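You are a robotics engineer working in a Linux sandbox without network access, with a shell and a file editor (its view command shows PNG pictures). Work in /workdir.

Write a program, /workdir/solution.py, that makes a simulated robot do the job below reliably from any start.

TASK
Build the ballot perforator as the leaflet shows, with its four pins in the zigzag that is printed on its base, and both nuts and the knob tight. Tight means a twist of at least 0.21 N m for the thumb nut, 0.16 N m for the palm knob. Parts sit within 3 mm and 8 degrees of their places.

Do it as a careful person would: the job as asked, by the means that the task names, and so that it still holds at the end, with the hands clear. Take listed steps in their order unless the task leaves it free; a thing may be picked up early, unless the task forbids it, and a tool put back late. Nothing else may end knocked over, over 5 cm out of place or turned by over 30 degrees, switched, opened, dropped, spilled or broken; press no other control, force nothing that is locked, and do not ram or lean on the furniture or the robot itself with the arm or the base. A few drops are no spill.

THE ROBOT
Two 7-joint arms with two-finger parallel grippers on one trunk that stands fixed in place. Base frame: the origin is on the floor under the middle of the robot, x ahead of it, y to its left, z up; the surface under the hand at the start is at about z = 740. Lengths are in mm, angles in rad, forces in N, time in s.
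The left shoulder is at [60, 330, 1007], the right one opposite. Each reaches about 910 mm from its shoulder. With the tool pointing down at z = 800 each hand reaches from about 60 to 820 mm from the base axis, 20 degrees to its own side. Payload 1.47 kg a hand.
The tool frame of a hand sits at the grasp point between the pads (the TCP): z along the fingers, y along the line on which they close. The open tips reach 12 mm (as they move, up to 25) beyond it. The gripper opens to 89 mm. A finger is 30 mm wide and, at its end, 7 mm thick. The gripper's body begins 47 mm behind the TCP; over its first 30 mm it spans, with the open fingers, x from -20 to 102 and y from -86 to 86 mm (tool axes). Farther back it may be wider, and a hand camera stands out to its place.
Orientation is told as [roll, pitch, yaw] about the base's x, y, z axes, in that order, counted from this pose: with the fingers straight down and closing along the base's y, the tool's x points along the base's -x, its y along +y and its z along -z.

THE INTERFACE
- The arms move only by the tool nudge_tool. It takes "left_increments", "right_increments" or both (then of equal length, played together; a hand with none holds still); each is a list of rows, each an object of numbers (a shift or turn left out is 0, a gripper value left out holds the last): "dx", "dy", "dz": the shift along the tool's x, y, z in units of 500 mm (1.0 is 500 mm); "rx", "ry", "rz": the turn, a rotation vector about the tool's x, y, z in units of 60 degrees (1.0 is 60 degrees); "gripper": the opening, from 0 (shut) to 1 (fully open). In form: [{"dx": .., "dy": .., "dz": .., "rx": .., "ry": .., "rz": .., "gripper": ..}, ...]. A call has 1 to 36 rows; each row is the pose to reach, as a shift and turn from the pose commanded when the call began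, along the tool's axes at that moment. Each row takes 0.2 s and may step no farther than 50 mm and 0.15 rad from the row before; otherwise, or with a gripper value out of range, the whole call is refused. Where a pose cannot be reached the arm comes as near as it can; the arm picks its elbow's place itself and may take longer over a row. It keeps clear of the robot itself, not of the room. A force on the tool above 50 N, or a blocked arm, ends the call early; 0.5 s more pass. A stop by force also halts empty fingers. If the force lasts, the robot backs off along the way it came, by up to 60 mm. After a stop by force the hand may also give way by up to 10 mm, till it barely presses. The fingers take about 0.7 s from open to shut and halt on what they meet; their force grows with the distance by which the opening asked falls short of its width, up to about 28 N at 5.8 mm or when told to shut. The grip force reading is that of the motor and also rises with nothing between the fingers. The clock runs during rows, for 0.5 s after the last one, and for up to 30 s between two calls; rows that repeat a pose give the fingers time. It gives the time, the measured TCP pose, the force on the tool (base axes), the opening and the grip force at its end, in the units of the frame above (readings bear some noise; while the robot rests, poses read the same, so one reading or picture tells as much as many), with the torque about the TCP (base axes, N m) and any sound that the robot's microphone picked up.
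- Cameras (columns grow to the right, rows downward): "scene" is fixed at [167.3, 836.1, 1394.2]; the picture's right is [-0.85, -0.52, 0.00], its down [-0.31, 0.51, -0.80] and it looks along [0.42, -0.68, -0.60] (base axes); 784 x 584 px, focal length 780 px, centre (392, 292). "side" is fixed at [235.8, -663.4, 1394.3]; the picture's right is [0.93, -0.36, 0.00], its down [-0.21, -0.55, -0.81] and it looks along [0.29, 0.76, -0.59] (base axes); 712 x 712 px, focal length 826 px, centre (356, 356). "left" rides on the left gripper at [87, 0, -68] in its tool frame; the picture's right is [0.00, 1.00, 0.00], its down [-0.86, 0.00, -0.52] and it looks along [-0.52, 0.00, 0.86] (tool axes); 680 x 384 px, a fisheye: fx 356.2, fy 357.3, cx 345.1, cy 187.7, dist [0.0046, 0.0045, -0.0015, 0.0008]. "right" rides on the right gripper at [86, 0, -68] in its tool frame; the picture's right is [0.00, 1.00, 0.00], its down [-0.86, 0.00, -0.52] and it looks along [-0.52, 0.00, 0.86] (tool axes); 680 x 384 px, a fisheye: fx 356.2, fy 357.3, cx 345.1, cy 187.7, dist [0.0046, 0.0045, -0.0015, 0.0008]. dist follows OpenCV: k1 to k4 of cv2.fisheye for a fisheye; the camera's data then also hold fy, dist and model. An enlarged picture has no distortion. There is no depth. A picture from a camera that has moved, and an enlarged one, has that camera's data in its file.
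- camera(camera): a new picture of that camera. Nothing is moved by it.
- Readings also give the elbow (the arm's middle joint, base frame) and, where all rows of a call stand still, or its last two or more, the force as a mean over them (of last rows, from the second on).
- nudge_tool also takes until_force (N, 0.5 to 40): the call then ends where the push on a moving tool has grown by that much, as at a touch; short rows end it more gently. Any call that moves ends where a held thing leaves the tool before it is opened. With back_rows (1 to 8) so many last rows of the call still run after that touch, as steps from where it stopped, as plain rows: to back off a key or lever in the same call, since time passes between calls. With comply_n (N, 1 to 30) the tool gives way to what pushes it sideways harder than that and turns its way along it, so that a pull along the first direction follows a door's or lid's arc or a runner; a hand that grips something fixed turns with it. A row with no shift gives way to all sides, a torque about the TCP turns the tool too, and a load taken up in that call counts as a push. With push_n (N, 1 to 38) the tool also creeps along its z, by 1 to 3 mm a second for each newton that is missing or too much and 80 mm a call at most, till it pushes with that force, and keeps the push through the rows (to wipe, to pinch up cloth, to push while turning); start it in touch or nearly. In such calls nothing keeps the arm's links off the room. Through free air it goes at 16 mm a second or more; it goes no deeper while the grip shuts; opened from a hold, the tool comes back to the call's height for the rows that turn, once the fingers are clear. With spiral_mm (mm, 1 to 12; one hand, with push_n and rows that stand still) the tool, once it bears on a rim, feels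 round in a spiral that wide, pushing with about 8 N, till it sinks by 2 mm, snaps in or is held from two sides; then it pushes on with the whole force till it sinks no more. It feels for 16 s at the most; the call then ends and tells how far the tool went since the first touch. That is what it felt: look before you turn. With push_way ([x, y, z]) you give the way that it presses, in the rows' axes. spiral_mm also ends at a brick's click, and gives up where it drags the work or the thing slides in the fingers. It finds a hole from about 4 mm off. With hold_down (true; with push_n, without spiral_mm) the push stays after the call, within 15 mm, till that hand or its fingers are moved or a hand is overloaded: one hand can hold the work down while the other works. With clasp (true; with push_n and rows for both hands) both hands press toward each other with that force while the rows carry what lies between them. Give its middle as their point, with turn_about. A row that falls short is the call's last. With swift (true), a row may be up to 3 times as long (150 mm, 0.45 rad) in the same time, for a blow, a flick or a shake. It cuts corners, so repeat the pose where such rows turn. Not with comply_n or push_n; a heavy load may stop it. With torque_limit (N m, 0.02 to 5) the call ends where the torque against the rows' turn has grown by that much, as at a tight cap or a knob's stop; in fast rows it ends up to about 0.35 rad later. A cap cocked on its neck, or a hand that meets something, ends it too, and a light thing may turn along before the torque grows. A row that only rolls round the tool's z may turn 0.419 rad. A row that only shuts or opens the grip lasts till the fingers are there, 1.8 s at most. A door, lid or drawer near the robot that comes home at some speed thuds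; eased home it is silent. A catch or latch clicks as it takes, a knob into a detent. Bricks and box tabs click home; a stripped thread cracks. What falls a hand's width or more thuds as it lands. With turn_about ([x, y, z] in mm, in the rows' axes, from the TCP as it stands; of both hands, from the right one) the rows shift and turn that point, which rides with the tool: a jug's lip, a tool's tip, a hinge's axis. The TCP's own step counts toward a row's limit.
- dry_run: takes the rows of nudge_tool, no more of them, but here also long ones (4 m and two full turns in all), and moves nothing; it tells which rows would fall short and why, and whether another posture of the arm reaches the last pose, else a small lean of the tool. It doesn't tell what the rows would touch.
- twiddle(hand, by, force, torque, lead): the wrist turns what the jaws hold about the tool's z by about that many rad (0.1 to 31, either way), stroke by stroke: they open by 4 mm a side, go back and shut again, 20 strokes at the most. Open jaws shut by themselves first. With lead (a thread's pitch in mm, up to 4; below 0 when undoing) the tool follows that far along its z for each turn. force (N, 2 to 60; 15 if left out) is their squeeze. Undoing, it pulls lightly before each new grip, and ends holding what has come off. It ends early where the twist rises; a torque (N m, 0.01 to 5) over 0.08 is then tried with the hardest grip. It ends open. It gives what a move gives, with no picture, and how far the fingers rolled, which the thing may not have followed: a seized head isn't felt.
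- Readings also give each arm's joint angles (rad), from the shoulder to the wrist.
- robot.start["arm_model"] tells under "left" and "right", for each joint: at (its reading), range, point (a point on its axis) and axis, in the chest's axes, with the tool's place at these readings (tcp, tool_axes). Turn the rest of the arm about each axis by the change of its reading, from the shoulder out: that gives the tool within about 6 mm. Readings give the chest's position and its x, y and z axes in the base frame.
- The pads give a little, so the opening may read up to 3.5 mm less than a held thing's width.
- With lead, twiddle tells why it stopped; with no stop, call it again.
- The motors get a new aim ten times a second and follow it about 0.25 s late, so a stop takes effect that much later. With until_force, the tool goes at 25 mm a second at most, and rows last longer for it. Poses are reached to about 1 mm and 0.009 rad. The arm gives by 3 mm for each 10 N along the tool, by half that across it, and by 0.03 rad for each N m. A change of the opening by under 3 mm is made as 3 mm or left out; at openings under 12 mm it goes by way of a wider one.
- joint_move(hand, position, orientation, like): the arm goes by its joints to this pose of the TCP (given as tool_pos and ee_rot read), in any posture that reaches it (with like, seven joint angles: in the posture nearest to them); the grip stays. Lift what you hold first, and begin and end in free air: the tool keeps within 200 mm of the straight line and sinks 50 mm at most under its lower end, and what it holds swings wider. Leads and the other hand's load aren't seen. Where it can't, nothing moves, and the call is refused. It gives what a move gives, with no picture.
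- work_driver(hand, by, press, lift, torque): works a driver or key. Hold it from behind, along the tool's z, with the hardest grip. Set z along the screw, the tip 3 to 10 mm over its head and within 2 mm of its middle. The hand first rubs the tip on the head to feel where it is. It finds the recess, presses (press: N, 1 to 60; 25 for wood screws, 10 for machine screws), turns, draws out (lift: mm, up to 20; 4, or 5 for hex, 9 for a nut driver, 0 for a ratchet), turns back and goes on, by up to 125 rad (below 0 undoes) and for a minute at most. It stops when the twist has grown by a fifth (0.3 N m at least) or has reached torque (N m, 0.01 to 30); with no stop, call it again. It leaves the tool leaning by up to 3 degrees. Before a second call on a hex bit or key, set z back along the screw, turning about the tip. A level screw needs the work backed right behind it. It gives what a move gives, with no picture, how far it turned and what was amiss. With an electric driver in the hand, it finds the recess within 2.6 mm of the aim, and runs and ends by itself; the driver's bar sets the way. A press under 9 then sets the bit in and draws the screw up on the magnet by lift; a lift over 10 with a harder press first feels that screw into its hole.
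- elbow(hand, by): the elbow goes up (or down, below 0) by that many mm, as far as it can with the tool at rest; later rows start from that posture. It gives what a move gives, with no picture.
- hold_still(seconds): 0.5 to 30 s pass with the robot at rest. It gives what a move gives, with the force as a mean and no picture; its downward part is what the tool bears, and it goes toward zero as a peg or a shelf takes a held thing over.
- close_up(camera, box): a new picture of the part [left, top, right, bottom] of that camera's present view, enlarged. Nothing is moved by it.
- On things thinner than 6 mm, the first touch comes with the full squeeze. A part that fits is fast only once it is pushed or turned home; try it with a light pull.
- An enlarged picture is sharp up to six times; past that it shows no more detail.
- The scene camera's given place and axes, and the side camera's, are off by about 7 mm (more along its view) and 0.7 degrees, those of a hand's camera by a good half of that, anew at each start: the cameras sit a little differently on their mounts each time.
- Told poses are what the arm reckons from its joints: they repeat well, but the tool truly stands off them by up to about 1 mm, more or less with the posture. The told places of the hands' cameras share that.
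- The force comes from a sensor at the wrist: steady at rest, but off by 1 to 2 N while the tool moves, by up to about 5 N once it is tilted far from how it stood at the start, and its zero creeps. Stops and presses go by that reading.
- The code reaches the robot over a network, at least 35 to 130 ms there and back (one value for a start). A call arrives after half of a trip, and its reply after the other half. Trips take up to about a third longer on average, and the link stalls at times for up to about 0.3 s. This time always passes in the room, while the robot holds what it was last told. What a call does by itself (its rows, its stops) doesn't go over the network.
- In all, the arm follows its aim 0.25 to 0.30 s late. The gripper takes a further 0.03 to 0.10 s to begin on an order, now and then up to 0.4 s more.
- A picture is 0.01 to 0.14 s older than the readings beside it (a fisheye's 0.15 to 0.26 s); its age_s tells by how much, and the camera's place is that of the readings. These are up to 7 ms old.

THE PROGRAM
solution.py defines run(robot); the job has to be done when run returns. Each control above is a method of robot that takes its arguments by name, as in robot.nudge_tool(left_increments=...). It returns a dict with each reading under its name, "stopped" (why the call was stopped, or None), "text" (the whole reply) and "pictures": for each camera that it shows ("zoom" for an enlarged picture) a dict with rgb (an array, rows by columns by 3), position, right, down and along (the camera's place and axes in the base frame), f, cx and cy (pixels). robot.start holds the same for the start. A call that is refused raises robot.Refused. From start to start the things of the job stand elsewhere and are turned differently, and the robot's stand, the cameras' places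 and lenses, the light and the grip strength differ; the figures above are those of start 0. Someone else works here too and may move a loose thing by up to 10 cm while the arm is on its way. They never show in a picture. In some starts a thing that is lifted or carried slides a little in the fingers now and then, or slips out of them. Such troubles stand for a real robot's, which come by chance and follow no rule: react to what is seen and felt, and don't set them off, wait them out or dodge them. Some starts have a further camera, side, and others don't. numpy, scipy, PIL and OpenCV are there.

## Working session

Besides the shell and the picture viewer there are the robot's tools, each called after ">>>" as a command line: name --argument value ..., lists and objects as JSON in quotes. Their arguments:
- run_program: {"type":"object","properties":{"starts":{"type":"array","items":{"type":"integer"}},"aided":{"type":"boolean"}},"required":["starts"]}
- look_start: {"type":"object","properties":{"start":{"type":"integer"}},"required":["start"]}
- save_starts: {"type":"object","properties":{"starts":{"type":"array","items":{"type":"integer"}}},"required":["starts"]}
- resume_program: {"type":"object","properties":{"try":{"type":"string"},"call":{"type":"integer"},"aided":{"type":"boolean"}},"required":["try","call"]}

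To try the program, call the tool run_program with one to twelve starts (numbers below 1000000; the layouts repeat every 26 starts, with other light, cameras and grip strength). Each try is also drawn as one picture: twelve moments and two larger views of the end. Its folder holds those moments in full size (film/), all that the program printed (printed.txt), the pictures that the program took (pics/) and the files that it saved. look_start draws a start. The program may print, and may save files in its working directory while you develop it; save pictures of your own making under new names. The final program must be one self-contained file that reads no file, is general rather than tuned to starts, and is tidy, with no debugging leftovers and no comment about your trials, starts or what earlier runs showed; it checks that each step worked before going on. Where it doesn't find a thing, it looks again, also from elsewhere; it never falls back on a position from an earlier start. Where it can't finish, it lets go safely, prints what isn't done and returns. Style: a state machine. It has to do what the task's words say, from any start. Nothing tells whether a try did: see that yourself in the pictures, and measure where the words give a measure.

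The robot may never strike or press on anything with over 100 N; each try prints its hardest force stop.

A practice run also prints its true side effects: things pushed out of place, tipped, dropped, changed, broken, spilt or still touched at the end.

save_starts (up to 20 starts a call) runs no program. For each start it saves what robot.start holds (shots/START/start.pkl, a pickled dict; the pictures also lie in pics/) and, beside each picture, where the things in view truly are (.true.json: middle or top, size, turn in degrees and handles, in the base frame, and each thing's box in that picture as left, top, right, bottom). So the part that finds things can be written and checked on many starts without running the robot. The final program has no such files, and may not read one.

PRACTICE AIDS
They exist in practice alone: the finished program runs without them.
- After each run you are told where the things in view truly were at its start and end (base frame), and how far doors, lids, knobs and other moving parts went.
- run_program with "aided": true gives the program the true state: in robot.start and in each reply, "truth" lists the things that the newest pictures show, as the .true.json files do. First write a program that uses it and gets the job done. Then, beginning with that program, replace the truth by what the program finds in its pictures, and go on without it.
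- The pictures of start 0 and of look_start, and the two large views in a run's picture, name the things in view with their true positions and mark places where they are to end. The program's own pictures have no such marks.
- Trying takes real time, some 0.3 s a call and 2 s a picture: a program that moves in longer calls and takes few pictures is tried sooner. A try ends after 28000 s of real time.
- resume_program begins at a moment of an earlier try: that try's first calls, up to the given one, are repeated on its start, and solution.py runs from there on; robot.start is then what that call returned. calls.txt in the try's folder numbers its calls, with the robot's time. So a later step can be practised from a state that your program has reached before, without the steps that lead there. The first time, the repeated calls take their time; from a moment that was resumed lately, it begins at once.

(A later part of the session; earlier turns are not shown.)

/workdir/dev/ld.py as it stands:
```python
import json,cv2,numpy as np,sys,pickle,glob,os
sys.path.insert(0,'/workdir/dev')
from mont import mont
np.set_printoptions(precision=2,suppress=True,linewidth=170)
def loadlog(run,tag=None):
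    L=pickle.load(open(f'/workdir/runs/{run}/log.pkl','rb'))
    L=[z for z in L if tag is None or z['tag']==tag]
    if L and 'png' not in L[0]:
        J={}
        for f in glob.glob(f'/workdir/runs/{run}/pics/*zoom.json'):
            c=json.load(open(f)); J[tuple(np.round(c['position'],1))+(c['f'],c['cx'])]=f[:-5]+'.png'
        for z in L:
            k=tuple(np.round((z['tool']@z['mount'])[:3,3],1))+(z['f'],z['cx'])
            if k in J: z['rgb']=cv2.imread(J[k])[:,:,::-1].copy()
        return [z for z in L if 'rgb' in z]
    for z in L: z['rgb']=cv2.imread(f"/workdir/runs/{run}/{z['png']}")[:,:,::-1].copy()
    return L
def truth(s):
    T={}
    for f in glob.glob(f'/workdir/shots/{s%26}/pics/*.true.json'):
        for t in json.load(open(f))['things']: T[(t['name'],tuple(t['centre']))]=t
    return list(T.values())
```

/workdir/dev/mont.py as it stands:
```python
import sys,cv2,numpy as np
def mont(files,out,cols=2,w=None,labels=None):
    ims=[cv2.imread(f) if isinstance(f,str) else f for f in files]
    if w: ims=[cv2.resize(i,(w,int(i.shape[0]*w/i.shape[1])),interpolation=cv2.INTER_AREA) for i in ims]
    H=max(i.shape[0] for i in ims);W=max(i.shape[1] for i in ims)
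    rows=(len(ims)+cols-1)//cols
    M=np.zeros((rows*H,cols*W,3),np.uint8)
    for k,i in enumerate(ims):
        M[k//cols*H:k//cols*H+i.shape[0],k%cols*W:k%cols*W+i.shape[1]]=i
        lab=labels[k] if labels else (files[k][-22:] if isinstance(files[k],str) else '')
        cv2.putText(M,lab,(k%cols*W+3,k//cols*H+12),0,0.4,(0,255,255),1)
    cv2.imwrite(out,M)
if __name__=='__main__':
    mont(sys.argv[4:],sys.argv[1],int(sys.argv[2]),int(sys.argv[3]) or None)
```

>>> run_program --starts '[0,1,2,3,4,5,6,7,8,9,10,11]' --aided true

```text
start 0: the program ran to its end; ended at 119 s after 101 calls; force stops 0; side effects: none; picture: runs/007_start0/film.png
truly, at the start (base frame, mm): perforator base middle [625.0, 168.0, 792.0], turned -88.0 degrees; die plate middle [465.0, 421.0, 753.0], turned 75.0 degrees; guide plate middle [689.0, 344.0, 751.0], turned 170.0 degrees; pin plate middle [459.0, -66.0, 744.0], turned -91.0 degrees; press plate middle [668.0, -157.0, 762.0], turned 83.0 degrees; marking pin middle [524.0, 60.0, 745.0], turned -33.0 degrees; marking pin middle [488.0, 134.0, 745.0], turned -59.0 degrees; marking pin middle [444.0, 215.0, 745.0], turned -90.0 degrees; marking pin middle [638.0, -291.0, 745.0], turned -136.0 degrees; buffer sleeve middle [503.0, 186.0, 750.0], turned -67.0 degrees; buffer sleeve middle [725.0, 503.0, 750.0], turned 179.0 degrees; thumb nut middle [750.0, 15.0, 747.0], turned 88.0 degrees; thumb nut middle [716.0, -38.0, 747.0], turned 148.0 degrees; palm knob middle [782.0, -123.0, 756.0], turned -147.0 degrees; plate rest middle [600.0, -97.0, 746.0], turned -92.0 degrees; plate rest middle [551.0, 401.0, 746.0], turned -97.0 degrees
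truly, at the end (base frame, mm): perforator base middle [625.0, 168.0, 792.0], turned -88.0 degrees; die plate middle [465.0, 421.0, 753.0], turned 75.0 degrees; guide plate middle [689.0, 344.0, 751.0], turned 170.0 degrees; pin plate middle [459.0, -66.0, 744.0], turned -91.0 degrees; press plate middle [668.0, -157.0, 762.0], turned 83.0 degrees; marking pin middle [524.0, 60.0, 745.0], turned -33.0 degrees; marking pin middle [488.0, 134.0, 745.0], turned -59.0 degrees; marking pin middle [444.0, 215.0, 745.0], turned -90.0 degrees; marking pin middle [638.0, -291.0, 745.0], turned -136.0 degrees; buffer sleeve middle [503.0, 186.0, 750.0], turned -67.0 degrees; buffer sleeve middle [725.0, 503.0, 750.0], turned 179.0 degrees; thumb nut middle [750.0, 15.0, 747.0], turned 88.0 degrees; thumb nut middle [716.0, -38.0, 747.0], turned 148.0 degrees; palm knob middle [782.0, -123.0, 756.0], turned -147.0 degrees; plate rest middle [551.0, 401.0, 746.0], turned -97.0 degrees

start 1: the program ran to its end; ended at 127 s after 97 calls; force stops 0; side effects: none; picture: runs/007_start1/film.png
truly, at the start (base frame, mm): perforator base middle [513.0, 117.0, 792.0], turned 131.0 degrees; die plate middle [418.0, 411.0, 744.0], turned 0.0 degrees; guide plate middle [662.0, 325.0, 754.0], turned 68.0 degrees; pin plate middle [373.0, -50.0, 744.0], turned -13.0 degrees; press plate middle [728.0, -115.0, 750.0], turned -79.0 degrees; marking pin middle [786.0, 374.0, 745.0], turned -161.0 degrees; marking pin middle [565.0, 262.0, 745.0], turned 0.0 degrees; marking pin middle [783.0, 228.0, 745.0], turned -91.0 degrees; marking pin middle [869.0, -110.0, 745.0], turned -110.0 degrees; buffer sleeve middle [657.0, 89.0, 750.0], turned 127.0 degrees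; buffer sleeve middle [728.0, 511.0, 750.0], turned 112.0 degrees; thumb nut middle [776.0, -39.0, 747.0], turned -170.0 degrees; thumb nut middle [668.0, -286.0, 747.0], turned -152.0 degrees; palm knob middle [607.0, -209.0, 756.0], turned 132.0 degrees; plate rest middle [595.0, -95.0, 746.0], turned -90.0 degrees; plate rest middle [595.0, 375.0, 746.0], turned -90.0 degrees
truly, at the end (base frame, mm): perforator base middle [513.0, 117.0, 792.0], turned 131.0 degrees; die plate middle [418.0, 411.0, 744.0], turned 0.0 degrees; guide plate middle [662.0, 325.0, 754.0], turned 68.0 degrees; pin plate middle [373.0, -50.0, 744.0], turned -13.0 degrees; press plate middle [728.0, -115.0, 750.0], turned -79.0 degrees; marking pin middle [786.0, 374.0, 745.0], turned -161.0 degrees; marking pin middle [565.0, 262.0, 745.0], turned 0.0 degrees; marking pin middle [783.0, 228.0, 745.0], turned -91.0 degrees; marking pin middle [869.0, -110.0, 745.0], turned -110.0 degrees; buffer sleeve middle [657.0, 89.0, 750.0], turned 127.0 degrees; buffer sleeve middle [728.0, 511.0, 750.0], turned 112.0 degrees; thumb nut middle [776.0, -39.0, 747.0], turned -170.0 degrees; thumb nut middle [668.0, -286.0, 747.0], turned -152.0 degrees; palm knob middle [607.0, -209.0, 756.0], turned 132.0 degrees

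start 2: the program ran to its end; ended at 114 s after 101 calls; force stops 0; side effects: none; picture: runs/007_start2/film.png
truly, at the start (base frame, mm): perforator base middle [645.0, 140.0, 792.0], turned -90.0 degrees; die plate middle [536.0, 399.0, 750.0], turned -106.0 degrees; guide plate middle [674.0, 402.0, 757.0], turned -90.0 degrees; pin plate middle [509.0, -62.0, 756.0], turned -105.0 degrees; press plate middle [612.0, -80.0, 762.0], turned -87.0 degrees; marking pin middle [440.0, 167.0, 745.0], turned 27.0 degrees; marking pin middle [545.0, 221.0, 745.0], turned 118.0 degrees; marking pin middle [725.0, 286.0, 745.0], turned 166.0 degrees; marking pin middle [791.0, 300.0, 745.0], turned 88.0 degrees; buffer sleeve middle [609.0, 266.0, 750.0], turned -50.0 degrees; buffer sleeve middle [818.0, 455.0, 750.0], turned -18.0 degrees; thumb nut middle [657.0, -241.0, 747.0], turned -172.0 degrees; thumb nut middle [749.0, -305.0, 747.0], turned -117.0 degrees; palm knob middle [687.0, -153.0, 756.0], turned 67.0 degrees; plate rest middle [567.0, -82.0, 746.0], turned -87.0 degrees; plate rest middle [629.0, 402.0, 746.0], turned -90.0 degrees
truly, at the end (base frame, mm): perforator base middle [645.0, 140.0, 792.0], turned -90.0 degrees; die plate middle [536.0, 399.0, 750.0], turned -106.0 degrees; guide plate middle [674.0, 402.0, 757.0], turned -90.0 degrees; pin plate middle [509.0, -62.0, 756.0], turned -105.0 degrees; press plate middle [612.0, -80.0, 762.0], turned -87.0 degrees; marking pin middle [440.0, 167.0, 745.0], turned 27.0 degrees; marking pin middle [545.0, 221.0, 745.0], turned 118.0 degrees; marking pin middle [725.0, 286.0, 745.0], turned 166.0 degrees; marking pin middle [791.0, 300.0, 745.0], turned 88.0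 degrees; buffer sleeve middle [609.0, 266.0, 750.0], turned -50.0 degrees; buffer sleeve middle [818.0, 455.0, 750.0], turned -18.0 degrees; thumb nut middle [657.0, -241.0, 747.0], turned -172.0 degrees; thumb nut middle [749.0, -305.0, 747.0], turned -117.0 degrees; palm knob middle [687.0, -153.0, 756.0], turned 67.0 degrees

start 3: the program ran to its end; ended at 121 s after 97 calls; force stops 0; side effects: none; picture: runs/007_start3/film.png
truly, at the start (base frame, mm): perforator base middle [603.0, 166.0, 792.0], turned -88.0 degrees; die plate middle [484.0, 334.0, 744.0], turned 87.0 degrees; guide plate middle [640.0, 375.0, 757.0], turned -90.0 degrees; pin plate middle [445.0, -72.0, 751.0], turned -153.0 degrees; press plate middle [596.0, -36.0, 761.0], turned 82.0 degrees; marking pin middle [705.0, -12.0, 745.0], turned 13.0 degrees; marking pin middle [429.0, 75.0, 745.0], turned 104.0 degrees; marking pin middle [510.0, 226.0, 745.0], turned -108.0 degrees; marking pin middle [830.0, -66.0, 745.0], turned 54.0 degrees; buffer sleeve middle [612.0, 482.0, 750.0], turned -133.0 degrees; buffer sleeve middle [737.0, 329.0, 750.0], turned -50.0 degrees; thumb nut middle [722.0, -113.0, 747.0], turned -126.0 degrees; thumb nut middle [838.0, -167.0, 747.0], turned -153.0 degrees; palm knob middle [532.0, -242.0, 756.0], turned 47.0 degrees; plate rest middle [570.0, -83.0, 746.0], turned -85.0 degrees; plate rest middle [595.0, 375.0, 746.0], turned -90.0 degrees
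truly, at the end (base frame, mm): perforator base middle [603.0, 166.0, 792.0], turned -88.0 degrees; die plate middle [484.0, 334.0, 744.0], turned 87.0 degrees; guide plate middle [640.0, 375.0, 757.0], turned -90.0 degrees; pin plate middle [445.0, -72.0, 751.0], turned -153.0 degrees; press plate middle [596.0, -36.0, 761.0], turned 82.0 degrees; marking pin middle [705.0, -12.0, 745.0], turned 13.0 degrees; marking pin middle [429.0, 75.0, 745.0], turned 104.0 degrees; marking pin middle [510.0, 226.0, 745.0], turned -108.0 degrees; marking pin middle [830.0, -66.0, 745.0], turned 54.0 degrees; buffer sleeve middle [612.0, 482.0, 750.0], turned -133.0 degrees; buffer sleeve middle [737.0, 329.0, 750.0], turned -50.0 degrees; thumb nut middle [722.0, -113.0, 747.0], turned -126.0 degrees; thumb nut middle [838.0, -167.0, 747.0], turned -153.0 degrees; palm knob middle [532.0, -242.0, 756.0], turned 47.0 degrees

start 4: the program ran to its end; ended at 129 s after 101 calls; force stops 0; side effects: none; picture: runs/007_start4/film.png
truly, at the start (base frame, mm): perforator base middle [436.0, 173.0, 792.0], turned 178.0 degrees; die plate middle [593.0, 524.0, 754.0], turned -120.0 degrees; guide plate middle [811.0, 547.0, 745.0], turned 150.0 degrees; pin plate middle [494.0, -104.0, 744.0], turned 92.0 degrees; press plate middle [670.0, 61.0, 760.0], turned -45.0 degrees; marking pin middle [665.0, 380.0, 745.0], turned 139.0 degrees; marking pin middle [400.0, 342.0, 745.0], turned 143.0 degrees; marking pin middle [562.0, 341.0, 745.0], turned 179.0 degrees; marking pin middle [602.0, 345.0, 745.0], turned -171.0 degrees; buffer sleeve middle [743.0, 362.0, 750.0], turned -114.0 degrees; buffer sleeve middle [725.0, 427.0, 750.0], turned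 98.0 degrees; thumb nut middle [777.0, 19.0, 747.0], turned -161.0 degrees; thumb nut middle [743.0, -166.0, 747.0], turned -94.0 degrees; palm knob middle [802.0, -45.0, 756.0], turned -97.0 degrees; plate rest middle [625.0, 3.0, 746.0], turned -62.0 degrees; plate rest middle [597.0, 491.0, 746.0], turned -92.0 degrees
truly, at the end (base frame, mm): perforator base middle [436.0, 173.0, 792.0], turned 178.0 degrees; die plate middle [593.0, 524.0, 754.0], turned -120.0 degrees; guide plate middle [811.0, 547.0, 745.0], turned 150.0 degrees; pin plate middle [494.0, -104.0, 744.0], turned 92.0 degrees; press plate middle [670.0, 61.0, 760.0], turned -45.0 degrees; marking pin middle [665.0, 380.0, 745.0], turned 139.0 degrees; marking pin middle [400.0, 342.0, 745.0], turned 143.0 degrees; marking pin middle [562.0, 341.0, 745.0], turned 179.0 degrees; marking pin middle [602.0, 345.0, 745.0], turned -171.0 degrees; buffer sleeve middle [743.0, 362.0, 750.0], turned -114.0 degrees; buffer sleeve middle [725.0, 427.0, 750.0], turned 98.0 degrees; thumb nut middle [777.0, 19.0, 747.0], turned -161.0 degrees; thumb nut middle [743.0, -166.0, 747.0], turned -94.0 degrees; palm knob middle [802.0, -45.0, 756.0], turned -97.0 degrees; plate rest middle [597.0, 491.0, 746.0], turned -92.0 degrees

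start 5: the program ran to its end; ended at 137 s after 101 calls; force stops 0; side effects: none; picture: runs/007_start5/film.png
truly, at the start (base frame, mm): perforator base middle [549.0, 261.0, 792.0], turned 170.0 degrees; die plate middle [524.0, 476.0, 756.0], turned -94.0 degrees; guide plate middle [631.0, 473.0, 757.0], turned 97.0 degrees; pin plate middle [470.0, 6.0, 752.0], turned 45.0 degrees; press plate middle [704.0, -134.0, 758.0], turned 134.0 degrees; marking pin middle [797.0, 38.0, 745.0], turned 83.0 degrees; marking pin middle [400.0, 238.0, 745.0], turned 100.0 degrees; marking pin middle [718.0, -13.0, 745.0], turned -37.0 degrees; marking pin middle [602.0, -179.0, 745.0], turned 169.0 degrees; buffer sleeve middle [337.0, 327.0, 750.0], turned -82.0 degrees; buffer sleeve middle [782.0, 235.0, 750.0], turned 113.0 degrees; thumb nut middle [440.0, 160.0, 747.0], turned 66.0 degrees; thumb nut middle [796.0, -12.0, 747.0], turned 19.0 degrees; palm knob middle [667.0, 103.0, 756.0], turned -96.0 degrees; plate rest middle [569.0, 473.0, 746.0], turned -94.0 degrees; plate rest middle [583.0, -40.0, 746.0], turned -88.0 degrees
truly, at the end (base frame, mm): perforator base middle [549.0, 261.0, 792.0], turned 170.0 degrees; die plate middle [524.0, 476.0, 756.0], turned -94.0 degrees; guide plate middle [631.0, 473.0, 757.0], turned 97.0 degrees; pin plate middle [470.0, 6.0, 752.0], turned 45.0 degrees; press plate middle [704.0, -134.0, 758.0], turned 134.0 degrees; marking pin middle [797.0, 38.0, 745.0], turned 83.0 degrees; marking pin middle [400.0, 238.0, 745.0], turned 100.0 degrees; marking pin middle [718.0, -13.0, 745.0], turned -37.0 degrees; marking pin middle [602.0, -179.0, 745.0], turned 169.0 degrees; buffer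 sleeve middle [337.0, 327.0, 750.0], turned -82.0 degrees; buffer sleeve middle [782.0, 235.0, 750.0], turned 113.0 degrees; thumb nut middle [440.0, 160.0, 747.0], turned 66.0 degrees; thumb nut middle [796.0, -12.0, 747.0], turned 19.0 degrees; palm knob middle [667.0, 103.0, 756.0], turned -96.0 degrees; plate rest middle [569.0, 473.0, 746.0], turned -94.0 degrees

start 6: the program ran to its end; ended at 123 s after 99 calls; force stops 0; side effects: none; picture: runs/007_start6/film.png
truly, at the start (base frame, mm): perforator base middle [419.0, 132.0, 792.0], turned -15.0 degrees; die plate middle [476.0, 472.0, 751.0], turned -45.0 degrees; guide plate middle [668.0, 327.0, 754.0], turned -121.0 degrees; pin plate middle [422.0, -151.0, 744.0], turned -31.0 degrees; press plate middle [617.0, -87.0, 759.0], turned 100.0 degrees; marking pin middle [622.0, 83.0, 745.0], turned 172.0 degrees; marking pin middle [682.0, -227.0, 745.0], turned 116.0 degrees; marking pin middle [794.0, 470.0, 745.0], turned -123.0 degrees; marking pin middle [666.0, 140.0, 745.0], turned 7.0 degrees; buffer sleeve middle [569.0, 123.0, 750.0], turned 179.0 degrees; buffer sleeve middle [459.0, 241.0, 750.0], turned -3.0 degrees; thumb nut middle [830.0, -224.0, 747.0], turned -94.0 degrees; thumb nut middle [582.0, 212.0, 747.0], turned -58.0 degrees; palm knob middle [706.0, -42.0, 756.0], turned 23.0 degrees; plate rest middle [560.0, -92.0, 746.0], turned -117.0 degrees; plate rest middle [595.0, 375.0, 746.0], turned -90.0 degrees
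truly, at the end (base frame, mm): perforator base middle [419.0, 132.0, 792.0], turned -15.0 degrees; die plate middle [476.0, 472.0, 751.0], turned -45.0 degrees; guide plate middle [668.0, 327.0, 754.0], turned -121.0 degrees; pin plate middle [422.0, -151.0, 744.0], turned -31.0 degrees; press plate middle [617.0, -87.0, 759.0], turned 100.0 degrees; marking pin middle [622.0, 83.0, 745.0], turned 172.0 degrees; marking pin middle [682.0, -227.0, 745.0], turned 116.0 degrees; marking pin middle [794.0, 470.0, 745.0], turned -123.0 degrees; marking pin middle [666.0, 140.0, 745.0], turned 7.0 degrees; buffer sleeve middle [569.0, 123.0, 750.0], turned 179.0 degrees; buffer sleeve middle [459.0, 241.0, 750.0], turned -3.0 degrees; thumb nut middle [830.0, -224.0, 747.0], turned -94.0 degrees; thumb nut middle [582.0, 212.0, 747.0], turned -58.0 degrees; palm knob middle [706.0, -42.0, 756.0], turned 23.0 degrees

start 7: the program ran to its end; ended at 128 s after 101 calls; force stops 0; side effects: none; picture: runs/007_start7/film.png
truly, at the start (base frame, mm): perforator base middle [615.0, 169.0, 792.0], turned -93.0 degrees; die plate middle [402.0, 346.0, 744.0], turned -60.0 degrees; guide plate middle [702.0, 409.0, 757.0], turned -79.0 degrees; pin plate middle [790.0, -138.0, 744.0], turned 2.0 degrees; press plate middle [597.0, -149.0, 762.0], turned 37.0 degrees; marking pin middle [437.0, 109.0, 745.0], turned 28.0 degrees; marking pin middle [781.0, 212.0, 745.0], turned 174.0 degrees; marking pin middle [611.0, 41.0, 745.0], turned -88.0 degrees; marking pin middle [517.0, 50.0, 745.0], turned -164.0 degrees; buffer sleeve middle [515.0, 146.0, 750.0], turned -45.0 degrees; buffer sleeve middle [770.0, 298.0, 750.0], turned -1.0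 degrees; thumb nut middle [395.0, 174.0, 747.0], turned -123.0 degrees; thumb nut middle [653.0, -210.0, 747.0], turned 19.0 degrees; palm knob middle [700.0, -290.0, 756.0], turned 63.0 degrees; plate rest middle [605.0, -89.0, 746.0], turned -92.0 degrees
truly, at the end (base frame, mm): perforator base middle [615.0, 169.0, 792.0], turned -93.0 degrees; die plate middle [402.0, 346.0, 744.0], turned -60.0 degrees; guide plate middle [702.0, 409.0, 757.0], turned -79.0 degrees; pin plate middle [790.0, -138.0, 744.0], turned 2.0 degrees; press plate middle [597.0, -149.0, 762.0], turned 37.0 degrees; marking pin middle [437.0, 109.0, 745.0], turned 28.0 degrees; marking pin middle [781.0, 212.0, 745.0], turned 174.0 degrees; marking pin middle [611.0, 41.0, 745.0], turned -88.0 degrees; marking pin middle [517.0, 50.0, 745.0], turned -164.0 degrees; buffer sleeve middle [515.0, 146.0, 750.0], turned -45.0 degrees; buffer sleeve middle [770.0, 298.0, 750.0], turned -1.0 degrees; thumb nut middle [395.0, 174.0, 747.0], turned -123.0 degrees; thumb nut middle [653.0, -210.0, 747.0], turned 19.0 degrees; palm knob middle [700.0, -290.0, 756.0], turned 63.0 degrees

start 8: the program ran to its end; ended at 128 s after 99 calls; force stops 0; side effects: none; picture: runs/007_start8/film.png
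truly, at the start (base frame, mm): perforator base middle [595.0, 140.0, 792.0], turned -90.0 degrees; die plate middle [529.0, 457.0, 750.0], turned 120.0 degrees; guide plate middle [680.0, 378.0, 755.0], turned -90.0 degrees; pin plate middle [386.0, 115.0, 744.0], turned 74.0 degrees; press plate middle [583.0, -207.0, 756.0], turned -172.0 degrees; marking pin middle [498.0, 112.0, 745.0], turned -176.0 degrees; marking pin middle [742.0, 278.0, 745.0], turned -99.0 degrees; marking pin middle [601.0, 299.0, 745.0], turned -167.0 degrees; marking pin middle [751.0, -169.0, 745.0], turned -159.0 degrees; buffer sleeve middle [674.0, 236.0, 750.0], turned 163.0 degrees; buffer sleeve middle [561.0, 8.0, 750.0], turned -112.0 degrees; thumb nut middle [832.0, -244.0, 747.0], turned -99.0 degrees; thumb nut middle [761.0, 14.0, 747.0], turned 178.0 degrees; palm knob middle [678.0, -285.0, 756.0], turned 10.0 degrees; plate rest middle [623.0, -106.0, 746.0], turned -82.0 degrees; plate rest middle [637.0, 437.0, 746.0], turned -74.0 degrees
truly, at the end (base frame, mm): perforator base middle [595.0, 140.0, 792.0], turned -90.0 degrees; die plate middle [529.0, 457.0, 750.0], turned 120.0 degrees; guide plate middle [680.0, 378.0, 755.0], turned -90.0 degrees; pin plate middle [386.0, 115.0, 744.0], turned 74.0 degrees; press plate middle [583.0, -207.0, 756.0], turned -172.0 degrees; marking pin middle [498.0, 112.0, 745.0], turned -176.0 degrees; marking pin middle [742.0, 278.0, 745.0], turned -99.0 degrees; marking pin middle [601.0, 299.0, 745.0], turned -167.0 degrees; marking pin middle [751.0, -169.0, 745.0], turned -159.0 degrees; buffer sleeve middle [674.0, 236.0, 750.0], turned 163.0 degrees; buffer sleeve middle [561.0, 8.0, 750.0], turned -112.0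 degrees; thumb nut middle [832.0, -244.0, 747.0], turned -99.0 degrees; thumb nut middle [761.0, 14.0, 747.0], turned 178.0 degrees; palm knob middle [678.0, -285.0, 756.0], turned 10.0 degrees

start 9: the program ran to its end; ended at 122 s after 101 calls; force stops 0; side effects: none; picture: runs/007_start9/film.png
truly, at the start (base frame, mm): perforator base middle [483.0, 111.0, 792.0], turned -144.0 degrees; die plate middle [595.0, 524.0, 744.0], turned 158.0 degrees; guide plate middle [597.0, 318.0, 755.0], turned 103.0 degrees; pin plate middle [475.0, -87.0, 751.0], turned 151.0 degrees; press plate middle [706.0, -54.0, 759.0], turned -176.0 degrees; marking pin middle [615.0, 57.0, 745.0], turned 96.0 degrees; marking pin middle [634.0, 179.0, 745.0], turned -172.0 degrees; marking pin middle [671.0, 168.0, 745.0], turned -8.0 degrees; marking pin middle [722.0, 3.0, 745.0], turned 86.0 degrees; buffer sleeve middle [695.0, 348.0, 750.0], turned -11.0 degrees; buffer sleeve middle [683.0, 290.0, 750.0], turned -33.0 degrees; thumb nut middle [560.0, -259.0, 747.0], turned -163.0 degrees; thumb nut middle [764.0, -151.0, 747.0], turned 37.0 degrees; palm knob middle [772.0, -248.0, 756.0], turned -174.0 degrees; plate rest middle [534.0, 362.0, 746.0], turned -75.0 degrees; plate rest middle [588.0, -89.0, 746.0], turned -103.0 degrees
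truly, at the end (base frame, mm): perforator base middle [483.0, 111.0, 792.0], turned -144.0 degrees; die plate middle [595.0, 524.0, 744.0], turned 158.0 degrees; guide plate middle [597.0, 318.0, 755.0], turned 103.0 degrees; pin plate middle [475.0, -87.0, 751.0], turned 151.0 degrees; press plate middle [706.0, -54.0, 759.0], turned -176.0 degrees; marking pin middle [615.0, 57.0, 745.0], turned 96.0 degrees; marking pin middle [634.0, 179.0, 745.0], turned -172.0 degrees; marking pin middle [671.0, 168.0, 745.0], turned -8.0 degrees; marking pin middle [722.0, 3.0, 745.0], turned 86.0 degrees; buffer sleeve middle [695.0, 348.0, 750.0], turned -11.0 degrees; buffer sleeve middle [683.0, 290.0, 750.0], turned -33.0 degrees; thumb nut middle [560.0, -259.0, 747.0], turned -163.0 degrees; thumb nut middle [764.0, -151.0, 747.0], turned 37.0 degrees; palm knob middle [772.0, -248.0, 756.0], turned -174.0 degrees; plate rest middle [534.0, 362.0, 746.0], turned -75.0 degrees

start 10: the program ran to its end; ended at 129 s after 101 calls; force stops 0; side effects: none; picture: runs/007_start10/film.png
truly, at the start (base frame, mm): perforator base middle [645.0, 190.0, 792.0], turned -90.0 degrees; die plate middle [597.0, 428.0, 747.0], turned 31.0 degrees; guide plate middle [827.0, 478.0, 745.0], turned 112.0 degrees; pin plate middle [541.0, 26.0, 752.0], turned 2.0 degrees; press plate middle [511.0, 187.0, 750.0], turned -135.0 degrees; marking pin middle [803.0, 332.0, 745.0], turned 116.0 degrees; marking pin middle [726.0, 274.0, 745.0], turned -117.0 degrees; marking pin middle [675.0, 53.0, 745.0], turned -54.0 degrees; marking pin middle [725.0, 114.0, 745.0], turned -150.0 degrees; buffer sleeve middle [750.0, 331.0, 750.0], turned -107.0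 degrees; buffer sleeve middle [726.0, 225.0, 750.0], turned -48.0 degrees; thumb nut middle [769.0, -41.0, 747.0], turned -29.0 degrees; thumb nut middle [644.0, -204.0, 747.0], turned -119.0 degrees; palm knob middle [777.0, -181.0, 756.0], turned 76.0 degrees; plate rest middle [603.0, 462.0, 746.0], turned -58.0 degrees; plate rest middle [616.0, -60.0, 746.0], turned -94.0 degrees
truly, at the end (base frame, mm): perforator base middle [645.0, 190.0, 792.0], turned -90.0 degrees; die plate middle [597.0, 428.0, 747.0], turned 31.0 degrees; guide plate middle [827.0, 478.0, 745.0], turned 112.0 degrees; pin plate middle [541.0, 26.0, 752.0], turned 2.0 degrees; press plate middle [511.0, 187.0, 750.0], turned -135.0 degrees; marking pin middle [803.0, 332.0, 745.0], turned 116.0 degrees; marking pin middle [726.0, 274.0, 745.0], turned -117.0 degrees; marking pin middle [675.0, 53.0, 745.0], turned -54.0 degrees; marking pin middle [725.0, 114.0, 745.0], turned -150.0 degrees; buffer sleeve middle [750.0, 331.0, 750.0], turned -107.0 degrees; buffer sleeve middle [726.0, 225.0, 750.0], turned -48.0 degrees; thumb nut middle [769.0, -41.0, 747.0], turned -29.0 degrees; thumb nut middle [644.0, -204.0, 747.0], turned -119.0 degrees; palm knob middle [777.0, -181.0, 756.0], turned 76.0 degrees; plate rest middle [603.0, 462.0, 746.0], turned -58.0 degrees

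start 11: the program ran to its end; ended at 124 s after 101 calls; force stops 0; side effects: none; picture: runs/007_start11/film.png
truly, at the start (base frame, mm): perforator base middle [495.0, 205.0, 792.0], turned -85.0 degrees; die plate middle [610.0, 568.0, 756.0], turned 46.0 degrees; guide plate middle [535.0, 408.0, 752.0], turned -14.0 degrees; pin plate middle [725.0, -214.0, 744.0], turned -16.0 degrees; press plate middle [461.0, 6.0, 750.0], turned -12.0 degrees; marking pin middle [653.0, 96.0, 745.0], turned 66.0 degrees; marking pin middle [603.0, 250.0, 745.0], turned -2.0 degrees; marking pin middle [591.0, 131.0, 745.0], turned 27.0 degrees; marking pin middle [755.0, 465.0, 745.0], turned 121.0 degrees; buffer sleeve middle [668.0, 212.0, 750.0], turned 62.0 degrees; buffer sleeve middle [749.0, 406.0, 750.0], turned 15.0 degrees; thumb nut middle [703.0, -13.0, 747.0], turned 59.0 degrees; thumb nut middle [811.0, -58.0, 747.0], turned -29.0 degrees; palm knob middle [779.0, 46.0, 756.0], turned -68.0 degrees; plate rest middle [592.0, 497.0, 746.0], turned -127.0 degrees; plate rest middle [588.0, -28.0, 746.0], turned -93.0 degrees
truly, at the end (base frame, mm): perforator base middle [495.0, 205.0, 792.0], turned -85.0 degrees; die plate middle [610.0, 568.0, 756.0], turned 46.0 degrees; guide plate middle [535.0, 408.0, 752.0], turned -14.0 degrees; pin plate middle [725.0, -214.0, 744.0], turned -16.0 degrees; press plate middle [461.0, 6.0, 750.0], turned -12.0 degrees; marking pin middle [653.0, 96.0, 745.0], turned 66.0 degrees; marking pin middle [603.0, 250.0, 745.0], turned -2.0 degrees; marking pin middle [591.0, 131.0, 745.0], turned 27.0 degrees; marking pin middle [755.0, 465.0, 745.0], turned 121.0 degrees; buffer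 sleeve middle [668.0, 212.0, 750.0], turned 62.0 degrees; buffer sleeve middle [749.0, 406.0, 750.0], turned 15.0 degrees; thumb nut middle [703.0, -13.0, 747.0], turned 59.0 degrees; thumb nut middle [811.0, -58.0, 747.0], turned -29.0 degrees; palm knob middle [779.0, 46.0, 756.0], turned -68.0 degrees; plate rest middle [592.0, 497.0, 746.0], turned -127.0 degrees
```

```bash
cd /workdir
cat > /tmp/a.py <<'E'
import sys; sys.path.insert(0,'dev')
from ld import *; from lib import *
ims=[]
def chroma(z):
    l=np.log(cv2.GaussianBlur(z['rgb'].astype(np.float32),(0,0),1)+2); a=l[...,0]-l[...,1]; b=l[...,2]-l[...,1]
    a-=np.median(a); b-=np.median(b)
    return np.clip(np.dstack([128+400*b,128-200*a-100*b,128+400*a]),0,255).astype(np.uint8)
S=[(1,'survey',1),(1,'survey',3),(1,'survey',8),(5,'survey',5),(10,'survey',5),(11,'marking pin',0),(7,'marking pin',2),(1,'press plate',0),(9,'palm knob',0),(10,'die plate',0)]
Z_=[loadlog(f'007_start{s}',t)[i] for s,t,i in S]
for k in (0,5): ims+=[z['rgb'][:,:,::-1] for z in Z_[k:k+5]]+[chroma(z) for z in Z_[k:k+5]]
mont(ims,'v/a.png',5,390)
for s in range(12): print(s,[(t['centre'],t['size'],t['yaw']) for t in pickle.load(open(f'runs/007_start{s}/truth.pkl','rb')) if not any(k in t['name'] for k in ('plate','marking','nut','sleeve','knob','base'))])
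E
python3 /tmp/a.py
```

```text
0 [([913.0, 167.0, 873.0], [420.0, 193.0, 265.0], -89.0), ([730.0, 140.0, 755.0], [180.0, 44.0, 30.0], -90.0)]
1 [([739.0, 126.0, 755.0], [180.0, 44.0, 30.0], -75.0), ([916.0, 141.0, 873.0], [420.0, 193.0, 265.0], -91.0)]
2 [([780.0, 140.0, 755.0], [180.0, 44.0, 30.0], -90.0), ([969.0, 149.0, 873.0], [420.0, 193.0, 265.0], -92.0)]
3 [([891.0, 206.0, 873.0], [420.0, 193.0, 265.0], -90.0), ([730.0, 140.0, 755.0], [180.0, 44.0, 30.0], -90.0)]
4 [([730.0, 240.0, 755.0], [180.0, 44.0, 30.0], -90.0), ([921.0, 236.0, 873.0], [420.0, 193.0, 265.0], -88.0)]
5 [([917.0, 238.0, 873.0], [420.0, 193.0, 265.0], -89.0), ([730.0, 190.0, 755.0], [180.0, 44.0, 30.0], -90.0)]
6 [([886.0, 219.0, 873.0], [420.0, 193.0, 265.0], -90.0), ([730.0, 140.0, 755.0], [180.0, 44.0, 30.0], -90.0)]
7 [([730.0, 140.0, 755.0], [180.0, 44.0, 30.0], -90.0), ([909.0, 140.0, 873.0], [420.0, 193.0, 265.0], -90.0)]
8 [([730.0, 140.0, 755.0], [180.0, 44.0, 30.0], -90.0), ([924.0, 176.0, 873.0], [420.0, 193.0, 265.0], -90.0)]
9 [([730.0, 140.0, 755.0], [180.0, 44.0, 30.0], -90.0), ([919.0, 132.0, 873.0], [420.0, 193.0, 265.0], -89.0)]
10 [([780.0, 190.0, 755.0], [180.0, 44.0, 30.0], -90.0), ([954.0, 141.0, 873.0], [420.0, 193.0, 265.0], -90.0)]
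11 [([730.0, 240.0, 755.0], [180.0, 44.0, 30.0], -90.0), ([921.0, 271.0, 873.0], [420.0, 193.0, 265.0], -91.0)]
```

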